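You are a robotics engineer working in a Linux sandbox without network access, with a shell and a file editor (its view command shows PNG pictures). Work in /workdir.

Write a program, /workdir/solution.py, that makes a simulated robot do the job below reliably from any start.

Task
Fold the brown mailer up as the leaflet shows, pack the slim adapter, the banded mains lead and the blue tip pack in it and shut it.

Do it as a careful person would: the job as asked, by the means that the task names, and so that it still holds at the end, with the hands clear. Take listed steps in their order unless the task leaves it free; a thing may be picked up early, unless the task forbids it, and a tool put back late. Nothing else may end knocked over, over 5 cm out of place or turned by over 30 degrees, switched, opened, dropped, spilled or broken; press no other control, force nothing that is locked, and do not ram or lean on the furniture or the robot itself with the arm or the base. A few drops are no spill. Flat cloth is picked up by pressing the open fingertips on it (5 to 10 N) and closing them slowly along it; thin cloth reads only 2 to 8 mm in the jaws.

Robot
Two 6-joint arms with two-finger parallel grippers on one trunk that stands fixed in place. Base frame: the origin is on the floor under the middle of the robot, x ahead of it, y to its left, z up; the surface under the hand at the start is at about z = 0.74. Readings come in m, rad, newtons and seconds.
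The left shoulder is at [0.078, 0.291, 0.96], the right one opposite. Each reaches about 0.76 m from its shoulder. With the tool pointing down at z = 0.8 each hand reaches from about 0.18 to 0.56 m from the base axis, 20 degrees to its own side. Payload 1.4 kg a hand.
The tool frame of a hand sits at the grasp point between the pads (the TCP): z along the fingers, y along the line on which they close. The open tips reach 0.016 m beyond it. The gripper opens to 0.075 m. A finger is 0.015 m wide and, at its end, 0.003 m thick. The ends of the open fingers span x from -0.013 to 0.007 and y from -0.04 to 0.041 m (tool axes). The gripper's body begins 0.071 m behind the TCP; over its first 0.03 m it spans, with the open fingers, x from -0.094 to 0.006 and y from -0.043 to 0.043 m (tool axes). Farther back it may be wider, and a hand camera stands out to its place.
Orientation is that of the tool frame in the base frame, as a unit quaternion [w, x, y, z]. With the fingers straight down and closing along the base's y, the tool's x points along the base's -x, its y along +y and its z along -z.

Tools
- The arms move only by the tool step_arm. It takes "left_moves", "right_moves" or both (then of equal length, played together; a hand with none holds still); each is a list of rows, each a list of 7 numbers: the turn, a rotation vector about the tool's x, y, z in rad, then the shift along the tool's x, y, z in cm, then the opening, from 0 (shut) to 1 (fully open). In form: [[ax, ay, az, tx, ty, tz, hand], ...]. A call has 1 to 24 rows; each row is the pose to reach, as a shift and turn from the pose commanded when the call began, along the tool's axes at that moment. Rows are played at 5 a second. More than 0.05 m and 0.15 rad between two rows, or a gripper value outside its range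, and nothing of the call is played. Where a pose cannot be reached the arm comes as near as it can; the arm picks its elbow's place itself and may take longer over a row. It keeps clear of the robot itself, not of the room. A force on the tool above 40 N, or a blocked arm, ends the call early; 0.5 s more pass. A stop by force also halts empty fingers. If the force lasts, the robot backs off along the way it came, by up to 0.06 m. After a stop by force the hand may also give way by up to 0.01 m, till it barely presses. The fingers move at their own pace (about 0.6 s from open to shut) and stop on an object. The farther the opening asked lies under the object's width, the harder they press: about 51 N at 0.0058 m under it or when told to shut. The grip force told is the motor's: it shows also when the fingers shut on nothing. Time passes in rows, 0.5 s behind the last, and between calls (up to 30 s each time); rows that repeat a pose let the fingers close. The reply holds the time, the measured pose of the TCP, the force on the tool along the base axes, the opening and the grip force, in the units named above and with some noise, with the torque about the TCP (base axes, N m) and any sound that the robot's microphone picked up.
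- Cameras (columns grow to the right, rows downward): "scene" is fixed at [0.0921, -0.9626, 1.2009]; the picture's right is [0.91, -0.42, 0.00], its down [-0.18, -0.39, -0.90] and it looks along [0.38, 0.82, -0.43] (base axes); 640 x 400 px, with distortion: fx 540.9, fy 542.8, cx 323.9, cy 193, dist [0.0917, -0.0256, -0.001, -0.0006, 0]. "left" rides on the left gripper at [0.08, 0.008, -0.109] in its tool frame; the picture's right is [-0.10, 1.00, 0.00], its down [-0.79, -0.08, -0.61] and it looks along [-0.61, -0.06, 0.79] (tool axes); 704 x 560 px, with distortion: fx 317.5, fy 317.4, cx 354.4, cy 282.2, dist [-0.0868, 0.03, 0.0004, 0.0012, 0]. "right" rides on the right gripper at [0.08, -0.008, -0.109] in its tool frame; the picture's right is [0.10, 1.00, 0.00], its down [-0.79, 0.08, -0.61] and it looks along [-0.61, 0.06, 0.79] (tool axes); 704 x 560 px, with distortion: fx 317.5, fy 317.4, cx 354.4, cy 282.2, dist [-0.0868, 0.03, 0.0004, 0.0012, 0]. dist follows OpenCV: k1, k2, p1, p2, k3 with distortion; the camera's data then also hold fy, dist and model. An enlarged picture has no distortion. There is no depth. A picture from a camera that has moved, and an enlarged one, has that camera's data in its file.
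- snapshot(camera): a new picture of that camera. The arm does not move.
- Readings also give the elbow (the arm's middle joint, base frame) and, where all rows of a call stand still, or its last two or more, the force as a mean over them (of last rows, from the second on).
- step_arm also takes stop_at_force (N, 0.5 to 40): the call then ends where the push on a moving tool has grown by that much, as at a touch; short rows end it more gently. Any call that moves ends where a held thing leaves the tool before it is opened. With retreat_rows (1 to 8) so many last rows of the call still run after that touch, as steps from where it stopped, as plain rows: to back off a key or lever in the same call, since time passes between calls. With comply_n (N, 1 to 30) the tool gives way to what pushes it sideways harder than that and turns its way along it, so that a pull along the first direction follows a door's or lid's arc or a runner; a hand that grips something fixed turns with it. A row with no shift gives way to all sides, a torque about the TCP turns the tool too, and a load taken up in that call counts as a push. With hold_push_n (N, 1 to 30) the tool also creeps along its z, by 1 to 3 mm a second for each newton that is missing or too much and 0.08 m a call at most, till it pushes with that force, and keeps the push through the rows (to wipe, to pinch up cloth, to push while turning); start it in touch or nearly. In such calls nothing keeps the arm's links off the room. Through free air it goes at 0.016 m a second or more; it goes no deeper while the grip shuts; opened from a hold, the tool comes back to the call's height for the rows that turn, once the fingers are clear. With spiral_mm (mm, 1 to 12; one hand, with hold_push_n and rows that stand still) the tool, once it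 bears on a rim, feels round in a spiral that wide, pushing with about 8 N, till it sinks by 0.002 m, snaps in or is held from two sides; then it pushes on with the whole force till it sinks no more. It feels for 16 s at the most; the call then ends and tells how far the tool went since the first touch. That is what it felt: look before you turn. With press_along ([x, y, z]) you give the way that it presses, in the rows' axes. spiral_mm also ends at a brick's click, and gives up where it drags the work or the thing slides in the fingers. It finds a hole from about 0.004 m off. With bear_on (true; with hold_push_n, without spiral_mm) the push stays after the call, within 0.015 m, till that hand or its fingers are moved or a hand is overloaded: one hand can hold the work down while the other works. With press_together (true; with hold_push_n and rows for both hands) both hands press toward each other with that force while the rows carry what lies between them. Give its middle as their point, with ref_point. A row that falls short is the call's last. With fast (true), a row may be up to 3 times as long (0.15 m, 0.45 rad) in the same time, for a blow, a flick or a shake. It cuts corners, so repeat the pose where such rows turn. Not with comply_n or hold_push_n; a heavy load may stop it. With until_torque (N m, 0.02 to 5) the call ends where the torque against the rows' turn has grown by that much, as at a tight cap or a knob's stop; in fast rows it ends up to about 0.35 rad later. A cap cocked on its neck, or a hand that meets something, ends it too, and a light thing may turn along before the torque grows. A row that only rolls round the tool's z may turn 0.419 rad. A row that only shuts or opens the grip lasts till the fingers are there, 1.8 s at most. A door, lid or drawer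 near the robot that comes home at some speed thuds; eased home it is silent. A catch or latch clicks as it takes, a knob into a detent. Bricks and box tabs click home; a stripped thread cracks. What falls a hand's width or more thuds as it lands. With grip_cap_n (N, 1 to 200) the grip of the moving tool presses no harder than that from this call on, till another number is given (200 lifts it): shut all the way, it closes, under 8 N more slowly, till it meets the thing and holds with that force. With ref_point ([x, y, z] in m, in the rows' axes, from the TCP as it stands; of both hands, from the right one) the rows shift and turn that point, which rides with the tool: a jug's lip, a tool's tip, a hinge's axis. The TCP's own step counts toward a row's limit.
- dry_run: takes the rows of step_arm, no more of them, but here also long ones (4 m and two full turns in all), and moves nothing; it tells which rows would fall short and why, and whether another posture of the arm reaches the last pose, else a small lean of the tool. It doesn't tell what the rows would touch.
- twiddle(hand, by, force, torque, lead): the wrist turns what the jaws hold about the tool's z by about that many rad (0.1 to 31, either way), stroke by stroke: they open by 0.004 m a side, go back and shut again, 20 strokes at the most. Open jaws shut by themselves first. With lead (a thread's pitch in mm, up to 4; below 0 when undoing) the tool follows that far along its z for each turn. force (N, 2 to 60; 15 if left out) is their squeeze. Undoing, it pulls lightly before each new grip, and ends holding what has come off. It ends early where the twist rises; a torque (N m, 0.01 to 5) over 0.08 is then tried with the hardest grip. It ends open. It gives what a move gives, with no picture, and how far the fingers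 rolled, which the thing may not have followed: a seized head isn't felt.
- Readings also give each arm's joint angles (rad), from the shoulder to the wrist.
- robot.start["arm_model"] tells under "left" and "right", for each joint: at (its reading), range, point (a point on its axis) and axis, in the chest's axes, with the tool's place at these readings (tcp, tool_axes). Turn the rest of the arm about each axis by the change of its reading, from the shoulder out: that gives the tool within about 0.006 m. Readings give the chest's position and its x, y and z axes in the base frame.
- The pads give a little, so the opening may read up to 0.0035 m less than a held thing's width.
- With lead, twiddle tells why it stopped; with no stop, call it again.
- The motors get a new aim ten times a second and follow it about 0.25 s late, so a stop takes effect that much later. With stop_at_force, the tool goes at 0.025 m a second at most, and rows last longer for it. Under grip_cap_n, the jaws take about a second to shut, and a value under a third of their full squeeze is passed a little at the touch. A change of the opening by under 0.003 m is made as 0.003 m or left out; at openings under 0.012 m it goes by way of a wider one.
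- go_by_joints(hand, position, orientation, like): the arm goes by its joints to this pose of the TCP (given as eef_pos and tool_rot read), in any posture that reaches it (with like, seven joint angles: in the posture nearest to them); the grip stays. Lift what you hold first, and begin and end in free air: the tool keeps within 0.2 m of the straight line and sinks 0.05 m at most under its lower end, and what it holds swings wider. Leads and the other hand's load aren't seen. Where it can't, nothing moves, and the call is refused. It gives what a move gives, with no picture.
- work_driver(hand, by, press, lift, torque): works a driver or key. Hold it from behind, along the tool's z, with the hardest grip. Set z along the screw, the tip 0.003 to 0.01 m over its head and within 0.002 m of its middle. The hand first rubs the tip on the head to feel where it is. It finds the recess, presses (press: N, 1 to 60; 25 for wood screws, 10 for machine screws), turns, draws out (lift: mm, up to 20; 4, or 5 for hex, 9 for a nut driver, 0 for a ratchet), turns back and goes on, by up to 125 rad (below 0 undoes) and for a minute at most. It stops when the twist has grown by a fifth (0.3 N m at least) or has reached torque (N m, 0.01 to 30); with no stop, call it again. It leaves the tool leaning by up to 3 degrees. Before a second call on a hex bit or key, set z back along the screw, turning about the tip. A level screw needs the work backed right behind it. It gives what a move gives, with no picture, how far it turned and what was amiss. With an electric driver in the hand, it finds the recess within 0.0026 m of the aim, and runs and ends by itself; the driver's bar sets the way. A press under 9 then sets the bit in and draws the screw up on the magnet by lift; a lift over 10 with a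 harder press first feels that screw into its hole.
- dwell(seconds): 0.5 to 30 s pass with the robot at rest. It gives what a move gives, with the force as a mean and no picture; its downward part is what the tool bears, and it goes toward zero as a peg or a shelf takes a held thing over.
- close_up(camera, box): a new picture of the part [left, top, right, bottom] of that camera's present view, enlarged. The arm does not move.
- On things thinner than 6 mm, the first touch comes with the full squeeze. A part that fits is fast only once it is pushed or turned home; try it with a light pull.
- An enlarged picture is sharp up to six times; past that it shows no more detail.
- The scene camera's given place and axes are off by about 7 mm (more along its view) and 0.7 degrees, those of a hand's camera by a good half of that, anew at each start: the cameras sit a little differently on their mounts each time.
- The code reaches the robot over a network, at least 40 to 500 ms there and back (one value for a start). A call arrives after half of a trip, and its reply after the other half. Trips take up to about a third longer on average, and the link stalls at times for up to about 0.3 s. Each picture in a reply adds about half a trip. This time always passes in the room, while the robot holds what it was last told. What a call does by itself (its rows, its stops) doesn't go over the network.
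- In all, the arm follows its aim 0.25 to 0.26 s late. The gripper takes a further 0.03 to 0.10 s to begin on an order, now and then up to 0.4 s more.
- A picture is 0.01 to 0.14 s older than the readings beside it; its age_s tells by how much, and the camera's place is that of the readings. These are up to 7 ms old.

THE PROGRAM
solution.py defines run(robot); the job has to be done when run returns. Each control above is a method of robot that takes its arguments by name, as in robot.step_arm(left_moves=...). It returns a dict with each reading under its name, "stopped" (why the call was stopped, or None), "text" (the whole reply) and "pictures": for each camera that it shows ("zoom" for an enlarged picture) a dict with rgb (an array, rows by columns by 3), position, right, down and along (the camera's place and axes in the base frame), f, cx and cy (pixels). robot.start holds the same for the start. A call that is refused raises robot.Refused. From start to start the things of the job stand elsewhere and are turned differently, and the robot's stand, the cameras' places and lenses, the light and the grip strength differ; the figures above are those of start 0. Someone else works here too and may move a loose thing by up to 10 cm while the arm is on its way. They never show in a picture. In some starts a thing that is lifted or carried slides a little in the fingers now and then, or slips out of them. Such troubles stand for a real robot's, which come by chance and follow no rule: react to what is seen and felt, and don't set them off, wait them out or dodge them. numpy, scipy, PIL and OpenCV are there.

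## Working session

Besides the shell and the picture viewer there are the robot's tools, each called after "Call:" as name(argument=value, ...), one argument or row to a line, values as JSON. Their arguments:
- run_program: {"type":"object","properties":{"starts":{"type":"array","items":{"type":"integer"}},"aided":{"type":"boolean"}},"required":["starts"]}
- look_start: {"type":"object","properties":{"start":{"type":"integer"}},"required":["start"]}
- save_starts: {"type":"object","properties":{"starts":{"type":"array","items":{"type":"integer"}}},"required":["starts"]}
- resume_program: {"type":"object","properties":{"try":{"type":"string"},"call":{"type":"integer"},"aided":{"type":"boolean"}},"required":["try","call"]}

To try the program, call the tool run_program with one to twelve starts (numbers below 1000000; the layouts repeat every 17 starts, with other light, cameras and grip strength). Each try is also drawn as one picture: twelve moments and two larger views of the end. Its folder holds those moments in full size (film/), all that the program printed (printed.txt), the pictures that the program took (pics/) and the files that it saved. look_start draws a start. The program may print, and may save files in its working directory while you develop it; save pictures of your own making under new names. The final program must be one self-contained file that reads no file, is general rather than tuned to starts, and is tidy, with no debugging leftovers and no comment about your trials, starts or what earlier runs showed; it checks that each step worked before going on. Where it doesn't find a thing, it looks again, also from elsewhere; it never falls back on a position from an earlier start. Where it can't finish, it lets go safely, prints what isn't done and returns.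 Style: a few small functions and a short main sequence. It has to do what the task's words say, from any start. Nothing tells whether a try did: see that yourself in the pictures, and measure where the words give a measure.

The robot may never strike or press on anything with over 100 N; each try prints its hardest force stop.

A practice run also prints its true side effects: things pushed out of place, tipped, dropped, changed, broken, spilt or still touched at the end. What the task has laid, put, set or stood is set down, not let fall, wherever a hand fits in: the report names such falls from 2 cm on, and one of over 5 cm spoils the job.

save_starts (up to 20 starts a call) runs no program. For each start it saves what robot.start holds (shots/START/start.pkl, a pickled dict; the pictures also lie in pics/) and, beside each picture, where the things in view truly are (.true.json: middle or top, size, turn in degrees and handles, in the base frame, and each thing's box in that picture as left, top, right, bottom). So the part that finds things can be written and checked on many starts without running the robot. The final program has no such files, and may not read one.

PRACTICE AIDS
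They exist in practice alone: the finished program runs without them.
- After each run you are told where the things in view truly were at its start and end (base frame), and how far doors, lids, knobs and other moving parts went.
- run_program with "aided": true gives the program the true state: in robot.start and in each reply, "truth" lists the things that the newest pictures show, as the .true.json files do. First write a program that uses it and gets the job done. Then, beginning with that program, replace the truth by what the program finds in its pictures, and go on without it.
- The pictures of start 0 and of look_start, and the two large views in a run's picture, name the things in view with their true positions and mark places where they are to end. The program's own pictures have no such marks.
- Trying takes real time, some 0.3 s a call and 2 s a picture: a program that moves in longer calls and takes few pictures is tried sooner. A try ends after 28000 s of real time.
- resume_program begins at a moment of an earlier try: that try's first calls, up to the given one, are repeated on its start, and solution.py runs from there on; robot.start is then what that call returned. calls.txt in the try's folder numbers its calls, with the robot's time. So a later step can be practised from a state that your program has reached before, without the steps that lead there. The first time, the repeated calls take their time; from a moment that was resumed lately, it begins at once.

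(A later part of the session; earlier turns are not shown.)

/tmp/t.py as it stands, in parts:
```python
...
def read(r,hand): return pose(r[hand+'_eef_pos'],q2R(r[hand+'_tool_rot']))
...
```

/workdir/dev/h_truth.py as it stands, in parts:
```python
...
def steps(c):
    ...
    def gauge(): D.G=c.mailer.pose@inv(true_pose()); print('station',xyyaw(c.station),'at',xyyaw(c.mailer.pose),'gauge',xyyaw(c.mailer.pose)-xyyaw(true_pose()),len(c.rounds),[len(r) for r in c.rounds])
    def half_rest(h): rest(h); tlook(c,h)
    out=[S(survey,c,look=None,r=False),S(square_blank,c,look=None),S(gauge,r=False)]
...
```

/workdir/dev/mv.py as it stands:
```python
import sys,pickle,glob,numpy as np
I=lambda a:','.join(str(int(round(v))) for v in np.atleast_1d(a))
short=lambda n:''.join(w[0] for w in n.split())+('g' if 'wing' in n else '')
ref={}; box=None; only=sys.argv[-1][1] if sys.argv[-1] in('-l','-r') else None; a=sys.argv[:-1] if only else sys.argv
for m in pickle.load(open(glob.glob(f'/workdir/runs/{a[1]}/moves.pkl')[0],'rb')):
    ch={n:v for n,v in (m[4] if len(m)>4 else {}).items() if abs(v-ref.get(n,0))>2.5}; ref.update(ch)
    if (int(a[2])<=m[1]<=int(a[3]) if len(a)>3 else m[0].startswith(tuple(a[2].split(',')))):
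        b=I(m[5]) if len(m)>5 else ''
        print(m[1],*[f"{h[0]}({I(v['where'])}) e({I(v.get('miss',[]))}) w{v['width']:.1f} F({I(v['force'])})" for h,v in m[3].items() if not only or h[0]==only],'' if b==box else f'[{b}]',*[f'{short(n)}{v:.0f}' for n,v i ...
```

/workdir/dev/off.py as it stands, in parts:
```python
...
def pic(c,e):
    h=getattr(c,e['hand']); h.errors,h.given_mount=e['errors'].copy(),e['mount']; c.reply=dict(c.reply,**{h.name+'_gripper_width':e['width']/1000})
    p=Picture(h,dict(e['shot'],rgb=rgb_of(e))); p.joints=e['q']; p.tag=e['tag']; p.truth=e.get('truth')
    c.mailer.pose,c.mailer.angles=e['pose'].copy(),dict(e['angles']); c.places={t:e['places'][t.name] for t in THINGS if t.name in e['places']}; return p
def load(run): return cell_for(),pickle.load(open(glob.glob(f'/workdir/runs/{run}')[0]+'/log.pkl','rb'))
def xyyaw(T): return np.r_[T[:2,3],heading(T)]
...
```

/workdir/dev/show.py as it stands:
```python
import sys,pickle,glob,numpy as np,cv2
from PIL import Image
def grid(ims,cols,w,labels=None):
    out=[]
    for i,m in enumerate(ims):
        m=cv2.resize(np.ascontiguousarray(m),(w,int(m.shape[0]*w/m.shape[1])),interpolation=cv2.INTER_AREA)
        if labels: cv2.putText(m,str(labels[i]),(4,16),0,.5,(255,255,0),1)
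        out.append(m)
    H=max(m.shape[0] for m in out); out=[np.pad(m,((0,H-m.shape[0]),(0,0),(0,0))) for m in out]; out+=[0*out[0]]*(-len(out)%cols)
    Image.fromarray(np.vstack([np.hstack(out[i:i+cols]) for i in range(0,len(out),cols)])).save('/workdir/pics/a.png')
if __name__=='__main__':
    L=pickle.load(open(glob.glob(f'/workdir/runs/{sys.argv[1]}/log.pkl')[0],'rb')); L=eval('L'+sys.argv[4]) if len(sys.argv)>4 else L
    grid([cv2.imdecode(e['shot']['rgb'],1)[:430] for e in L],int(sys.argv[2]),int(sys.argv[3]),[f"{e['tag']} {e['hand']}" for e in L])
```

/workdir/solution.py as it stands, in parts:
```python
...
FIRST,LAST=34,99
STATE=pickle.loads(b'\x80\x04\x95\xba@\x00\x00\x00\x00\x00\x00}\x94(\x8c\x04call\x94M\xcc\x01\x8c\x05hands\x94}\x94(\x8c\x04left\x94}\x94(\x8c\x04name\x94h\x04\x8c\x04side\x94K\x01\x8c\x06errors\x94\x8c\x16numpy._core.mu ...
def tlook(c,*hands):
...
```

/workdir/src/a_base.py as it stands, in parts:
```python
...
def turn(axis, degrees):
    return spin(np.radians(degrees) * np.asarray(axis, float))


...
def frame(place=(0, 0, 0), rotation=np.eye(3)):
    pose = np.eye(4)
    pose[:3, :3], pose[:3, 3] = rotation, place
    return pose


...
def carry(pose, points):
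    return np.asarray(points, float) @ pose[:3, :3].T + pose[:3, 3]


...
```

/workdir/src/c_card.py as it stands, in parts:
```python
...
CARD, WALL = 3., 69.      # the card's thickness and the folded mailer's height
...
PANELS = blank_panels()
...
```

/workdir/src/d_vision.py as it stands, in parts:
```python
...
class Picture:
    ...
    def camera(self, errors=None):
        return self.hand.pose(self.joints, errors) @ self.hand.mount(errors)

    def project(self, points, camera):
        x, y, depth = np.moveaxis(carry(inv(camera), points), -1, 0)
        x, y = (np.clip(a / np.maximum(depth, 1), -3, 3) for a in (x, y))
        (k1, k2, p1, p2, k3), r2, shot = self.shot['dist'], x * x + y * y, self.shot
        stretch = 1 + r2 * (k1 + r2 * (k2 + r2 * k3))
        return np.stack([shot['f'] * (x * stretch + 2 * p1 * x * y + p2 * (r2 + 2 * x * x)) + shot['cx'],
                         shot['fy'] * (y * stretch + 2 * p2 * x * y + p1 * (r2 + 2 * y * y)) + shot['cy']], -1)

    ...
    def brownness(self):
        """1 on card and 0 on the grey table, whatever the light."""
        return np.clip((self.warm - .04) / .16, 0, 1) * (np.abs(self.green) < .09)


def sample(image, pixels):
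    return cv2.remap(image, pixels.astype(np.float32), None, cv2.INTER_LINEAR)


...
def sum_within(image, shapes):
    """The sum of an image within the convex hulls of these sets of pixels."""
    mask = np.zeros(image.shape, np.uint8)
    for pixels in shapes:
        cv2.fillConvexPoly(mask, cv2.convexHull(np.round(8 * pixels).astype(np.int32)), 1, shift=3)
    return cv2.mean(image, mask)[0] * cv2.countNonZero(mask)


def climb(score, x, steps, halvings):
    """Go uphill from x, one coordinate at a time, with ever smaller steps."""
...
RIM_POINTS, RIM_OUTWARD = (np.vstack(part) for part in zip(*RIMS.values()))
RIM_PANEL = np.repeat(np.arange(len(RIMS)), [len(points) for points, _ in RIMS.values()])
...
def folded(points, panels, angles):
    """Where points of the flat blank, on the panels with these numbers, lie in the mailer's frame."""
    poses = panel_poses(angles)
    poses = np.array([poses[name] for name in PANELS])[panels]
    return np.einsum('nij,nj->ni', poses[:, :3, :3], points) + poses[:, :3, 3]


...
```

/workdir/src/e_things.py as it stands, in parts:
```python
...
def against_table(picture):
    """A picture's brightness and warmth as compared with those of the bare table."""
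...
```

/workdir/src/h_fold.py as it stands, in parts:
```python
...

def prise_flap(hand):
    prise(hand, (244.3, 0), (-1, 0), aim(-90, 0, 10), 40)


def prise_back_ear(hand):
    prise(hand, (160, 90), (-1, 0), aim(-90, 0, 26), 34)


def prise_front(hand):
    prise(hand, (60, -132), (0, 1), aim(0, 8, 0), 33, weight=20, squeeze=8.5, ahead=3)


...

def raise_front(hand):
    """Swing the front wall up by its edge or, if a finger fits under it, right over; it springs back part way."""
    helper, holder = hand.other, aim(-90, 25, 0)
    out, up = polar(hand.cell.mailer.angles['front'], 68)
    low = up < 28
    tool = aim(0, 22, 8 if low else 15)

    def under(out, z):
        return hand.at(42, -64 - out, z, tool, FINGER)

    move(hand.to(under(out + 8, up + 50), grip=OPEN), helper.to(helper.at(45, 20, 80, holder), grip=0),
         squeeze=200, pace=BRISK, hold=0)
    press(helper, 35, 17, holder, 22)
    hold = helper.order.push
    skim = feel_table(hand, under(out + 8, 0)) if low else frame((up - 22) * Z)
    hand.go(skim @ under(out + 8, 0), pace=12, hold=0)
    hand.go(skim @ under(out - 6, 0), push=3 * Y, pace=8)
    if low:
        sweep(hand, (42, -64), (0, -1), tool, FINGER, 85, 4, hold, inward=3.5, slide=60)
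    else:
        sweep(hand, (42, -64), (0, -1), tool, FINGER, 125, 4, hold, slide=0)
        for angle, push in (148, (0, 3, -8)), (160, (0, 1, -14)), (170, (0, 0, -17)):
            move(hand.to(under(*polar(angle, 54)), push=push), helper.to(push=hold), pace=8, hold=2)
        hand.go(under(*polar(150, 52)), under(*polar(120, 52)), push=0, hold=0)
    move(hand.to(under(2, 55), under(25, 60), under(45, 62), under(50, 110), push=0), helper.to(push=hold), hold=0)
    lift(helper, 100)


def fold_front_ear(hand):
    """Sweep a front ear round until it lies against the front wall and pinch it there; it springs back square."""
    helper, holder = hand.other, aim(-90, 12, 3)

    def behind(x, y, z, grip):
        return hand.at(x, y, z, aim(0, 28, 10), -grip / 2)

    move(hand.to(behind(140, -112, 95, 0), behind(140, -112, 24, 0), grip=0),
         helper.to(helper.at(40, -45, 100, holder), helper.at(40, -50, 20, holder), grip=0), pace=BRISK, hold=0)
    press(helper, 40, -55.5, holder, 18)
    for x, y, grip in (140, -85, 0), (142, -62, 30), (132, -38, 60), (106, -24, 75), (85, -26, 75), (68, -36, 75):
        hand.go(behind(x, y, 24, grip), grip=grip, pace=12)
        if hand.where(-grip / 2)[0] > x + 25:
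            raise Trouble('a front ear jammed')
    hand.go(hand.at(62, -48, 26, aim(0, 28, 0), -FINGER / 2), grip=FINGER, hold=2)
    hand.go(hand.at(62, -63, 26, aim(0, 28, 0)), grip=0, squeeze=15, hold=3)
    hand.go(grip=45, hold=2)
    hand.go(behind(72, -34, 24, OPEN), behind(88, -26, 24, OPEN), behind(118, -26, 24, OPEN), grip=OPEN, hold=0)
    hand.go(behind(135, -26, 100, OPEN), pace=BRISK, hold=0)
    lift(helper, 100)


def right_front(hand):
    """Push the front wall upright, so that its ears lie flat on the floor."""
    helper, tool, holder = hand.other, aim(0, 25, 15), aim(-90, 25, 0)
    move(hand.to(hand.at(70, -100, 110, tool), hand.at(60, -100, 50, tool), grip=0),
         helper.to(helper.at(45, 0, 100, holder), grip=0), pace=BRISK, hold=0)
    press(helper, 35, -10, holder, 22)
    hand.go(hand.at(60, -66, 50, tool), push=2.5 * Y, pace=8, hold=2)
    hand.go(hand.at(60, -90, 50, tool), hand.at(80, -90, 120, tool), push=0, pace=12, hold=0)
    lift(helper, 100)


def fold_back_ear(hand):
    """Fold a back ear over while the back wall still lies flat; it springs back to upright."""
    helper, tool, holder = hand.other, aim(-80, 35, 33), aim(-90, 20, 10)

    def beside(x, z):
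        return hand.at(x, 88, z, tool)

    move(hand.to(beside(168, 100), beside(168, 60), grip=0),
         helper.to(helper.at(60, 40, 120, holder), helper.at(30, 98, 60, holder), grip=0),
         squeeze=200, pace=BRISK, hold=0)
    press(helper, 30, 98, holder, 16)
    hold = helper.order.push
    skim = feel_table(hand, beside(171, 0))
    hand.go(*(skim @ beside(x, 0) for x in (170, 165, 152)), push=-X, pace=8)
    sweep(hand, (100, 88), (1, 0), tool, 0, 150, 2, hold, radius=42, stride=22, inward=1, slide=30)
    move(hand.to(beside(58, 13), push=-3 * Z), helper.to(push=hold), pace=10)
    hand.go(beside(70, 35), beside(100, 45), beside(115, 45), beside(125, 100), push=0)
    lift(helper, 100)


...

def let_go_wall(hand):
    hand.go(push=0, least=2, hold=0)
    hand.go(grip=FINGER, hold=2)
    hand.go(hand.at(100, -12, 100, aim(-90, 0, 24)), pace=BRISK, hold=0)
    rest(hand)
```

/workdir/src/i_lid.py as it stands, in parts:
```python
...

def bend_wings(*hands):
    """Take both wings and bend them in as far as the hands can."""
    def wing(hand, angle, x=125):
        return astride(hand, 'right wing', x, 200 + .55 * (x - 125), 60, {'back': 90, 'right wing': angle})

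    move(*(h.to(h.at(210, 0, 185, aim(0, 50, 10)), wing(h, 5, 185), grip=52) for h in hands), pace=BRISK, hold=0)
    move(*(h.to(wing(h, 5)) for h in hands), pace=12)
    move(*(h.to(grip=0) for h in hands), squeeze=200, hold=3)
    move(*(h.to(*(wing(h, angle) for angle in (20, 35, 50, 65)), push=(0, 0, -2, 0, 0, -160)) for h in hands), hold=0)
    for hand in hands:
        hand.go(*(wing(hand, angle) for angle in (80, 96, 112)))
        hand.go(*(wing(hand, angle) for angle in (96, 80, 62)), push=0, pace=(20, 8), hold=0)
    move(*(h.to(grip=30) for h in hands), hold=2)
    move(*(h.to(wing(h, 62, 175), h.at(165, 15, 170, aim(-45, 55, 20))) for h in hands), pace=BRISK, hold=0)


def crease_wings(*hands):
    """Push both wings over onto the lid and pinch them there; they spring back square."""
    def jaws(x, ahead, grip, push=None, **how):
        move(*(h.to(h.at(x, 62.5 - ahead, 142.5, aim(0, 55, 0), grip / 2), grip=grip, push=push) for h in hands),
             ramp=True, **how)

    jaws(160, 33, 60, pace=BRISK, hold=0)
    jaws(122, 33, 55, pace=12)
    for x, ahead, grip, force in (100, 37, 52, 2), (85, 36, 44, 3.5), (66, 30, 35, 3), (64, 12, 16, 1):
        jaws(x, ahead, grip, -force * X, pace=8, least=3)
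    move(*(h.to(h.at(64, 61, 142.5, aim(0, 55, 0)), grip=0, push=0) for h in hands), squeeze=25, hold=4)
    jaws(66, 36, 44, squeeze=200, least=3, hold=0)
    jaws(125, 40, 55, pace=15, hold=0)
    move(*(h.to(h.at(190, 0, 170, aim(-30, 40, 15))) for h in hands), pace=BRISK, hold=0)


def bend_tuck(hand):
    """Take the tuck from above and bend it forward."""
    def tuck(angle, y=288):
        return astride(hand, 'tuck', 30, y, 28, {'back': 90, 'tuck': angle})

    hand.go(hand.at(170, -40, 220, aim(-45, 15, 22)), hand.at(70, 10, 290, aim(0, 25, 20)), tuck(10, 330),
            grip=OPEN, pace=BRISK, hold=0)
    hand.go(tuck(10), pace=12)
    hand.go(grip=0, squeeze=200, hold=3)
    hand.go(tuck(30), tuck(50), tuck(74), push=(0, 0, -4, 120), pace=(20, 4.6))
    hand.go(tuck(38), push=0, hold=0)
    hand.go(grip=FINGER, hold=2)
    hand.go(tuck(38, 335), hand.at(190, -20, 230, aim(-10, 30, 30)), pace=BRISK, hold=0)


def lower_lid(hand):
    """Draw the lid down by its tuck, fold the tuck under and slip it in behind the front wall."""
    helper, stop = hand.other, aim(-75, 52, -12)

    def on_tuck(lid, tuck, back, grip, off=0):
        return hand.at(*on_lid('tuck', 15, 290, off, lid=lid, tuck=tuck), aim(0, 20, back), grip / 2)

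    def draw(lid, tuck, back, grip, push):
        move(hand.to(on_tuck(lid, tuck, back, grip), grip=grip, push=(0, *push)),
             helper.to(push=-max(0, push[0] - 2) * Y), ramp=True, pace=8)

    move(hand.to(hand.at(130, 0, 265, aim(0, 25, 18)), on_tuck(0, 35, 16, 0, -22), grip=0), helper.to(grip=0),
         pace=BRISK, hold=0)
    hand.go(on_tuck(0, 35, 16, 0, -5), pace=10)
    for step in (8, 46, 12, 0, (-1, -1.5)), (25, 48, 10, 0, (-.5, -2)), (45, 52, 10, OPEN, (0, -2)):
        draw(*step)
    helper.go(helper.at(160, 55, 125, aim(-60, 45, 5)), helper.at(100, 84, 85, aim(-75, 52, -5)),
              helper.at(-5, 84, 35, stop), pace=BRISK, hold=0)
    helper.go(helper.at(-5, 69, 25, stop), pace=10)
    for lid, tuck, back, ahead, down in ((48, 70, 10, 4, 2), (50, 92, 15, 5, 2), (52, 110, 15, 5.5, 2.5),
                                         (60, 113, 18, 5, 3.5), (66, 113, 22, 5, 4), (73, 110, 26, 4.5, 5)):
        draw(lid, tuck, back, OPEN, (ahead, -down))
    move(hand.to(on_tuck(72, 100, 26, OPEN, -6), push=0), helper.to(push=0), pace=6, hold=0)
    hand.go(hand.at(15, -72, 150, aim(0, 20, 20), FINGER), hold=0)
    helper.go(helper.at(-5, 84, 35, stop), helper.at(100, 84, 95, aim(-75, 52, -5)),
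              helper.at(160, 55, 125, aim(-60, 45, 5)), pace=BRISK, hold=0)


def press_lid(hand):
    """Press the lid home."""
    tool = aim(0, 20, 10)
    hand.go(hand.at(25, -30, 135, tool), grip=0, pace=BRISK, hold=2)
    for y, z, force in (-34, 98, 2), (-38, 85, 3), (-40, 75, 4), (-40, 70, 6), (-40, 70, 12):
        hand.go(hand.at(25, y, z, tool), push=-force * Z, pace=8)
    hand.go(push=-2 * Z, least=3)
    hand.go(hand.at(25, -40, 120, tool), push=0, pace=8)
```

View /workdir/pics/a.png

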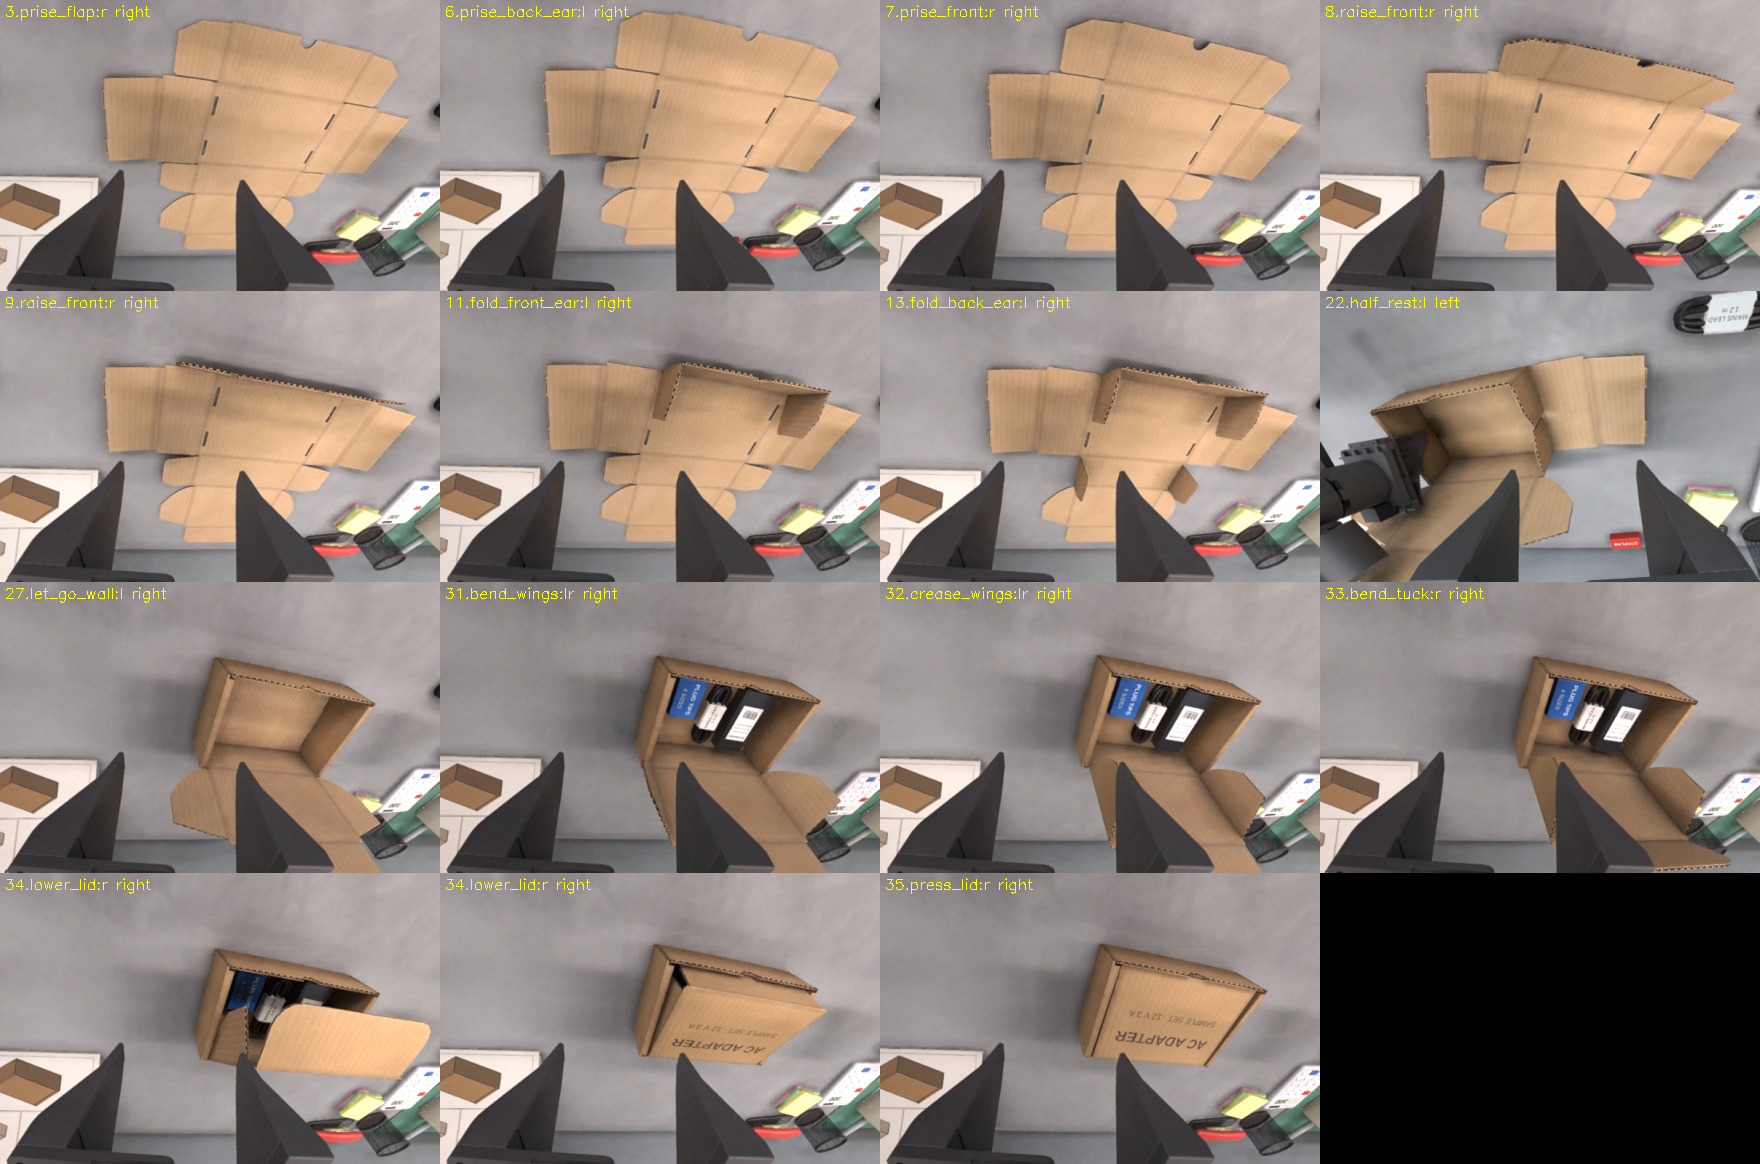

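```bash
cd /workdir; cat > src/e_track.py <<'E'


# ---------------------------------------------------------------- following the mailer

SLABS = [np.array([(x, y, z) for x, y in panel.corners for z in (0, CARD)]) for panel in PANELS.values()]
SLAB_POINTS, SLAB_PANEL = np.vstack(SLABS), np.repeat(np.arange(len(SLABS)), [len(slab) for slab in SLABS])
SLAB_ENDS = np.cumsum([len(slab) for slab in SLABS])[:-1]


def card_evidence(picture):
    """1 on card, -1 beside it, and 0 on what is dark enough to be a hand."""
    brown = picture.brownness()
    return (picture.clear * (brown - (1 - brown) * (against_table(picture)[0] > .5))).astype(np.float32)


def edge_evidence(picture):
    """Near 1 along the card's cut edges."""
    shade = np.log(picture.grey)
    slope = np.hypot(cv2.Sobel(shade, -1, 1, 0), cv2.Sobel(shade, -1, 0, 1))
    return cv2.GaussianBlur(np.minimum(slope / .5, 1) * picture.clear, (0, 0), 1.5)


class View:
    """A picture, ready to be compared with shapes that the mailer may have."""

    def __init__(self, picture):
        self.picture, self.camera = picture, picture.camera()
        self.card, self.edges = card_evidence(picture), edge_evidence(picture)

    def overlap(self, corners):
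        return sum_within(self.card, np.split(self.picture.project(corners, self.camera), SLAB_ENDS))

    def sharpness(self, points):
        return sample(self.edges, self.picture.project(points, self.camera)[None]).sum()


def fit_mailer(pictures, pose, angles, loose):
    """The pose and the loose creases' angles at which the mailer's shape fits the pictures best."""
    views = [View(picture) for picture in pictures]
    rims = np.isin(RIM_PANEL, [list(PANELS).index(name) for name in loose])
    expected = np.array([angles[name] for name in loose])

    def shape(x):
        return pose @ frame((*x[:2], 0), turn(Z, x[2])), {**angles, **dict(zip(loose, x[3:]))}

    def likeness(x):
        place, folds = shape(x)
        points = carry(place, folded(np.r_[SLAB_POINTS, RIM_POINTS[rims]], np.r_[SLAB_PANEL, RIM_PANEL[rims]], folds))
        corners, edges = np.split(points, [len(SLAB_POINTS)])
        return (sum(view.overlap(corners) + (EW * view.sharpness(edges) if loose else 0) for view in views)
                - PW * np.abs(x[3:] - expected).sum())

    x, steps = np.r_[0, 0, 0, expected], np.r_[4, 4, 2, np.full(len(loose), 4)]
    x = climb(likeness, x, steps * 2, 1)
    for i in range(3, len(x)):
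        x = max((np.r_[x[:i], angle, x[i + 1:]] for angle in (x[i], *range(0, 125, 4))), key=likeness)
    return shape(climb(likeness, x, steps, 3))
E
cd dev; cat > t33.py <<'E'
exec(open('off.py').read())
from multiprocessing import Pool
EW,PW=float(sys.argv[1]),float(sys.argv[2])
LOOSE={'gauge':{},'prise_flap':{'S inner wall':14},'prise_back_ear':{'S back ear':14},'prise_front':{'front':12},'raise_front':{'front':60},'fold_front_ear':{'S front ear':86,'front':75},'right_front':{'front':87},'fold_back_ear':{'S back ear':90},'half_rest':{'back':89,'front':82},'let_go_wall':{'S outer wall':90},'pack':{},'bend_wings':{'left wing':57,'right wing':57},'crease_wings':{'left wing':93,'right wing':93},'bend_tuck':{'tuck':34,'lid':1},'lower_lid':{'lid':72,'tuck':100},'press_lid':{'lid':90,'tuck':90}}
def short(n): return ''.join(w[0] for w in n.split())+('g' if 'wing' in n else '')
def job(a):
    run,tag=a; c,L=load(run); E=[e for e in L if 'true' in e and e['tag']==tag]; P=[pic(c,e) for e in E]; T,A=E[-1]['true']
    name,h=tag.split('.')[1].split(':'); side={'l':'left','r':'right'}.get(h,'')
    lo={k.replace('S',side):v for k,v in LOOSE[name].items()}
    t=time.time(); Q,B=fit_mailer(P,E[-1]['pose'],{**A,**lo},list(lo))
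    return f"{run[:3]}_{run[9:]} {tag[:16]:16} {np.round(xyyaw(inv(T)@Q),1)} "+' '.join(f'{short(n)} {A[n]:.0f}>{B[n]:.0f}' for n in lo)+f' {time.time()-t:.1f}s'
jobs=[(run,t) for run in sys.argv[3:] for t in dict.fromkeys(e['tag'] for e in load(run)[1] if 'true' in e)]
with Pool(8) as p: print('\n'.join(p.map(job,jobs)))
E
nproc; python3 t33.py 20 3 086_start7 091_start7 092_start7 094_start7
```

```text
2
086_7 2.gauge:         [ 1.   1.5 -0. ]  1.0s
086_7 3.prise_flap:r   [0.  1.5 0.3] riw 16>16 1.8s
086_7 4.prise_back_ear [ 0.   1.5 -0. ] rbe 15>14 1.5s
086_7 5.prise_flap:l   [0.5 0.5 0. ] liw 13>14 1.9s
086_7 6.prise_back_ear [ 0.   1.5 -0. ] lbe 15>15 1.4s
086_7 7.prise_front:r  [0.5 1.  0. ] f 11>10 1.6s
086_7 8.raise_front:r  [-0.5 -0.   0. ] f 43>43 3.3s
086_7 9.raise_front:r  [-0.   0.5  0. ] f 75>74 2.0s
086_7 10.fold_front_ea [0.5 1.  0.2] rfe 86>86 f 67>67 2.9s
086_7 11.fold_front_ea [-0.  1.  0.] lfe 89>88 f 67>66 1.6s
086_7 12.fold_back_ear [-0.5  0.5  0.2] rbe 91>90 1.7s
086_7 13.fold_back_ear [0.5 0.5 0. ] lbe 91>91 1.0s
086_7 15.half_rest:r   [-1.9  3.   0.2] b 89>90 f 68>66 1.4s
086_7 17.half_rest:r   [1.5 2.  0.8] b 89>89 f 75>75 1.3s
086_7 22.half_rest:l   [0.1 3.4 0.2] b 91>92 f 82>81 2.0s
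086_7 26.let_go_wall:l [0.8 0.6 0. ] low 8>7 2.3s
086_7 27.pack:s        [0. 0. 0.]  0.4s
091_7 22.half_rest:l   [-0.5  2.   0.3] b 91>92 f 88>87 1.2s
091_7 27.let_go_wall:l [0.  1.  0.1] low 90>90 1.9s
092_7 28.pack:s        [-0.   1.   0.1]  1.0s
092_7 29.pack:b        [0.  0.5 0. ]  0.5s
092_7 30.pack:b        [-0.   0.9  0.1]  0.6s
092_7 31.bend_wings:lr [0.  1.  0.2] lwg 56>56 rwg 57>60 2.3s
092_7 32.crease_wings: [-1.   1.   0.2] lwg 93>92 rwg 92>90 2.5s
092_7 33.bend_tuck:r   [0.5 1.  0.3] t 33>33 l 1>2 2.1s
092_7 34.lower_lid:r   [0.5 2.  0.2] l 35>36 t 64>62 2.4s
092_7 35.press_lid:r   [-0.4  2.7 -0.1] l 40>41 t 64>61 2.5s
094_7 34.lower_lid:r   [ 1.5  1.  -0. ] l 73>74 t 100>102 1.9s
094_7 35.press_lid:r   [ 0.   1.5 -0. ] l 92>90 t 88>100 1.6s
```

```bash
cd /workdir/dev; python3 t33.py 20 3 086_start13 086_start10 087_start7 088_start7 | cut -c1-70; python3 mv.py 086_start10 5.,6. -l;  python3 mv.py 086_start13 6. -l
```

```text
086_13 2.gauge:         [ 0.  2. -0.]  0.9s
086_13 3.prise_flap:r   [-0.  3. -0.] riw 15>17 2.1s
086_13 4.prise_back_ear [-0.5  2.5 -0. ] rbe 14>13 1.4s
086_13 5.prise_flap:l   [0.5 1.  0. ] liw 15>17 1.2s
086_13 6.prise_back_ear [ 0.  2. -0.] lbe 15>16 1.6s
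086_13 7.prise_front:r  [-0.  2.  0.] f 12>11 1.5s
086_13 8.raise_front:r  [-0.5  2.   0.2] f 44>43 1.2s
086_13 9.raise_front:r  [1.  2.5 0.3] f 73>72 1.5s
086_13 10.fold_front_ea [ 0.5  2.  -0. ] rfe 87>86 f 66>64 3.1s
086_13 11.fold_front_ea [-1.   2.5 -0.3] lfe 86>85 f 68>66 2.1s
086_13 12.fold_back_ear [-1.5  1.5 -0.3] rbe 90>91 1.8s
086_13 13.fold_back_ear [ 0.5  1.  -0.3] lbe 92>92 2.1s
086_13 15.half_rest:r   [-3.1  3.9  0.6] b 90>91 f 69>67 1.3s
086_13 17.half_rest:r   [-0.1  2.9  0.8] b 90>90 f 74>72 1.4s
086_13 22.half_rest:l   [ 1.8  2.5 -0.2] b 91>90 f 82>82 2.0s
086_13 26.let_go_wall:l [-0.9 -3.5  0.2] low 52>52 1.6s
086_13 27.pack:s        [ 0.   0.5 -0. ]  0.6s
086_10 2.gauge:         [0.  1.5 0. ]  0.6s
086_10 3.prise_flap:r   [-1.   2.   0.2] riw 15>15 1.5s
086_10 4.prise_back_ear [-0.5  1.5  0.2] rbe 16>15 1.9s
086_10 5.prise_flap:l   [0.5 0.6 0. ] liw 8>10 1.3s
086_10 6.prise_back_ear [-0.5  1.6  0. ] lbe 1>1 2.2s
086_10 7.prise_front:r  [-0.5  1.   0. ] f 11>10 2.2s
086_10 8.raise_front:r  [0.  0.5 0.2] f 41>42 1.7s
086_10 9.raise_front:r  [ 0.  2. -0.] f 74>71 1.3s
086_10 10.fold_front_ea [0.  1.  0.3] rfe 88>88 f 69>68 2.1s
086_10 11.fold_front_ea [-0.5  1.   0.3] lfe 87>86 f 71>70 2.5s
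086_10 12.fold_back_ear [-1.   1.   0.5] rbe 91>91 1.6s
086_10 13.fold_back_ear [0.  1.  0.2] lbe 0>0 2.1s
086_10 15.half_rest:r   [ 0.2  0.5 -0. ] b 15>14 f 64>64 2.3s
087_7 9.raise_front:r  [1.  2.  0.2] f 86>85 1.5s
087_7 10.fold_front_ea [1. 1. 0.] rfe 87>86 f 82>81 1.9s
087_7 11.fold_front_ea [0.5 1.  0. ] lfe 86>84 f 72>72 1.8s
087_7 12.fold_back_ear [-1.   2.   0.2] rbe 90>90 1.1s
087_7 13.fold_back_ear [-0.5  1.  -0.2] lbe 90>90 1.8s
087_7 15.half_rest:r   [-1.9  2.   0.6] b 89>90 f 72>72 0.6s
088_7 12.right_front:r [0. 1. 0.] f 87>86 1.3s
088_7 13.fold_back_ear [-1.  2.  0.] rbe 91>92 0.6s
088_7 14.fold_back_ear [-0.5  2.5  0. ] lbe 91>91 0.9s
088_7 16.half_rest:r   [-1.   2.   1.3] b 90>90 f 86>86 0.5s
107 l(215,-11,19) e(2,-11,-2) w75.0 F(1,-1,1) []
108 l(215,-2,5) e(2,-2,7) w74.8 F(-2,-2,11) 
109 l(216,-3,5) e(3,-3,7) w74.5 F(-2,-4,24) 
110 l(212,-2,5) e(1,-3,6) w67.0 F(-1,1,22) 
111 l(191,-1,15) e(-9,-1,-6) w27.0 F(-1,-1,12) 
112 l(207,0,32) e(7,0,12) w74.4 F(-2,-1,8) 
113 l(212,3,71) e(4,3,1) w75.0 F(2,-1,-2) 
114 l(175,-52,200) e(0,2,0) w75.0 F(-1,0,-2) 
117 l(131,79,16) e(1,-11,-4) w75.0 F(1,0,2) 
118 l(129,85,7) e(0,-5,9) w74.8 F(-5,0,11) 
119 l(131,83,6) e(2,-7,8) w74.8 F(-5,1,24) 
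120 l(130,83,6) e(1,-7,7) w72.6 F(-6,0,23) 
121 l(106,86,16) e(-11,-4,-2) w30.1 F(-2,0,15) 
122 l(123,87,32) e(5,-3,14) w74.4 F(-5,0,6) 
123 l(124,90,70) e(0,0,0) w74.8 F(5,-1,0) 
124 l(168,-54,201) e(-4,0,1) w74.8 F(0,-1,-2) 
156 l(130,86,18) e(1,-5,-2) w74.6 F(0,-1,2) []
157 l(129,90,6) e(0,0,8) w74.6 F(-3,1,9) 
158 l(131,88,3) e(2,-2,5) w74.5 F(-2,-1,20) 
159 l(129,87,3) e(1,-3,4) w69.0 F(-4,1,20) 
160 l(119,89,22) e(2,-1,4) w57.8 F(1,1,14) 
161 l(126,90,31) e(9,0,13) w74.5 F(-5,4,4) 
162 l(130,91,69) e(7,1,-1) w74.7 F(5,-2,-1) 
163 l(179,-43,202) e(-1,4,2) w74.7 F(0,0,-3) 
```

```bash
cd /workdir; cat dev/sweep.py; cat runs/091_start7/printed.txt | head; python3 -c "
import pickle; s=pickle.load(open('shots/0/start.pkl','rb')); print(list(s)); print(s['text'][:900])"; sed -n 335,345p runs/091_start7/calls.txt | cut -c1-200
```

```text
"""offline: play the choreography on a perfect robot, check joints / gaps / leaflet"""
import sys,glob,numpy as np
import geo, base1
src=''.join(open(f'/workdir/src/{f}.py').read() for f in ['a_base','b_arm','c_card','h_fold','i_lid'])
exec(src); FLEX=0*FLEX; BACKLASH=0*BACKLASH
def Q(R): q=Rotation.from_matrix(R).as_quat(); return [q[3],*q[:3]]
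class Cell:
    def __init__(s,x0,y0,yaw=-90):
        s.mailer=Mailer(); s.attempt=0; s.station=s.mailer.pose=on_table(x0,y0,yaw); s.reply={'pictures':{n:dict(right=X,down=Y,along=Z,position=X) for n in ('left','right')}}; s.rec=[]; s.told=[]; s.tag=''; s.calls=0; s.rows=0
        for n,sg in(('left',1),('right',-1)): s.put(n,frame((300,150*sg,1000),DOWN))
        s.hands=s.left,s.right=Hand(s,'left'),Hand(s,'right')
    def put(s,n,T): T=T@inv(TIP); s.reply.update({n+'_eef_pos':T[:3,3]/1000,n+'_tool_rot':Q(T[:3,:3]),n+'_gripper_width':.003})
    def call(s,name,**k): s.calls+=1; s.rows+=max(len(v) for v in k.values() if isinstance(v,list)); return dict(stopped=None,text='')
_move,_st=move,stations
def stations(legs,pace,least):
    rows=_st(legs,pace,least); c=legs[0].hand.cell
    for r in rows:
        d={h.name:(h.goal(),h.opening) for h in(c.left,c.right)}; d.update({l.hand.name:(p,l.grip) for l,p in zip(legs,r)}); c.rec.append((c.tag,d))
    return rows
_or=orders
def orders(legs,rows):
    t=_or(legs,rows); c=legs[0].hand.cell
    c.told+=[(c.tag,l.hand.name,o.told,l.grip,l.hand.order.push) for r in t for l,o in zip(legs,r)]
    return t
def move(*legs,**k):
    _move(*legs,**k)
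    for l in legs: l.hand.cell.put(l.hand.name,l.hand.goal())
def play(c):
    L,R=c.left,c.right
    def S(f,*a,r=True):
        c.tag=f.__name__+':'+''.join(h.name[0] for h in a if isinstance(h,Hand)); f(*a)
        if r: c.tag+='>rest'; rest(L,R)
    S(rest,L,R)
    for h in(R,L): S(prise_flap,h); S(prise_back_ear,h)
    S(prise_front,R); c.mailer.angles['front']=12; S(raise_front,R); c.mailer.angles['front']=42; S(raise_front,R)
    for h in(R,L): S(fold_front_ear,h)
    for h in(R,L): S(fold_back_ear,h)
    S(raise_back,L,r=False); S(right_front,R,r=False); S(roll_wall,R,20,r=False); S(click_wall,R,r=False); S(hold_wall,R,r=False); S(let_go_ear,L,r=False); S(roll_wall,L,16,r=False); S(let_go_wall,R,r=False); S(click_wall,L,r=False); S(let_go_wall,L)
    S(bend_wings,L,R); S(crease_wings,L,R); S(bend_tuck,R); S(lower_lid,R); S(press_lid,R)
def M(T): T=T@inv(TIP); T=T.copy(); T[:3,3]/=1000; return T
def leaf(x,y): return [np.array([[x+dx,y+dy,.74+dz] for dx,dz in((0,0),(.14,.265),(.18,0)) for dy in(0,-.4)])]
if __name__=='__main__':
  for x0,y0 in eval(sys.argv[1]):
    c=Cell(x0,y0)
    try: play(c)
    except Trouble as e: print('TROUBLE',c.tag,e)
    print('==',x0,y0,'calls',c.calls,'rows',c.rows); out={}
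    for tag,d in c.rec:
        A={h:geo.arm_parts(h,M(T),g/75) for h,(T,g) in d.items()}; o=out.setdefault(tag,dict(m=(9,''),arm=1,plate=1,leaf=1))
        for h in d:
            q=base1.ik(h,M(d[h][0])); q=LOW if q is None else q; mm=np.minimum(q-LOW,HIGH-q); o['m']=min(o['m'],(base1.margin(h,M(d[h][0])),h[0]+str(mm.argmin()+1))); o['plate']=min(o['plate'],geo.gap(A[h][:-1],geo.PLATE)[0])
        o['arm']=min(o['arm'],geo.gap(A['left'],A['right'])[0]); lf=geo.gap(A['right'],leaf(.453,-.149))
        if lf[0]<o['leaf']: o['leaf'],o['lp']=lf[0],' '+geo.NAMES[lf[1]]+str((1000*M(d['right'][0])[:3,3]).round())
    for tag,h,T,g,_ in c.told:
        d=geo.gap(geo.arm_parts(h,M(T),g/75)[:-1],geo.PLATE); o=out[tag]; o['told']=min(o.get('told',(1,)),(d[0],h[0],geo.NAMES[d[1]]))
    for t,o in out.items():
        s=(f" m{o['m'][0]:.2f}{o['m'][1]}" if o['m'][0]<.2 else '')+''.join(f" {k}{o[k]*1000:.0f}" for k,l in(('arm',.035),('plate',.04),('leaf',.025)) if o[k]<l)
        if o['told'][0]<.035: s+=f" told{o['told'][0]*1000:.0f}{o['told'][1:]}"
        if o['leaf']<.025: s+=o['lp']
        if s: print('  ',t,s)
22.half_rest:l 306 [-2.  -1.  -1.1] rfe90 row90 rwt81 riw100
  STOP 24.roll_wall:l 330 stopped in row 2 (left hand): the held thing left the tool; the comman
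   26.click_wall:l 339 heard: click, click
27.let_go_wall:l 350 [ 4.   2.  -0.3] lfe90 low90 lwt80 liw99
  slim a (0, -25, 15, 0) False aim [388.7  35.2  -0.5] true off [ -1.2   1.  178.5] seen off None
FAIL 28.pack:s 392 ['pack:1024', 'pick:954', 'find_things:800'] Trouble('the slim adapter was not found')
t 569 calls 392 real 254
['stopped', 'text', 't', 'left_eef_pos', 'left_tool_rot', 'left_contact_force', 'left_ft_torque', 'left_gripper_width', 'left_gripper_force', 'left_joint angles', 'left_elbow', 'right_eef_pos', 'right_tool_rot', 'right_contact_force', 'right_ft_torque', 'right_gripper_width', 'right_gripper_force', 'right_joint angles', 'right_elbow', 'chest position', 'chest axes', 'pictures', 'arm_model']
t: 0.0
left_eef_pos: [0.2895, 0.1672, 1.02]
left_tool_rot: [0.004, 0.003, 1.0, -0.01]
left_contact_force: [-1.0, 0.0, -0.7]
left_ft_torque: [-0.02, -0.01, -0.01]
left_gripper_width: 0.075
left_gripper_force: 0.0
left_joint angles: [0.445, 0.119, 0.0, 1.541, 1.468, 1.557, 0.438]
left_elbow: [0.106, 0.278, 1.2218]
right_eef_pos: [0.3082, -0.1242, 1.0036]
right_tool_rot: [0.004, -0.008, 1.0, 0.009]
right_contact_force: [0.3, -0.5, -0.2]
right_ft_torque: [0.02, 0.01, 0.0]
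right_gripper_width: 0.075
right_gripper_force: 0.1
right_joint angles: [0.538, 0.257, 0.0, 1.44, 1.431, 1.559, 0.522]
right_elbow: [0.1352, -0.255, 1.215]
chest position: [-0.0, 0.0001, 0.9601]
chest axes: [[1.0, 0.0, 0.0], [0.0, 1.0, 0.0], [0.0, 0.0, 1.0]]
335 501.7 s step_arm
336 503.3 s step_arm
337 504.2 s step_arm
338 506.1 s step_arm
339 507.5 s step_arm
340 509.2 s step_arm
341 510.5 s step_arm
342 511.5 s step_arm
343 512.7 s step_arm
344 513.9 s step_arm
345 515.4 s step_arm
```

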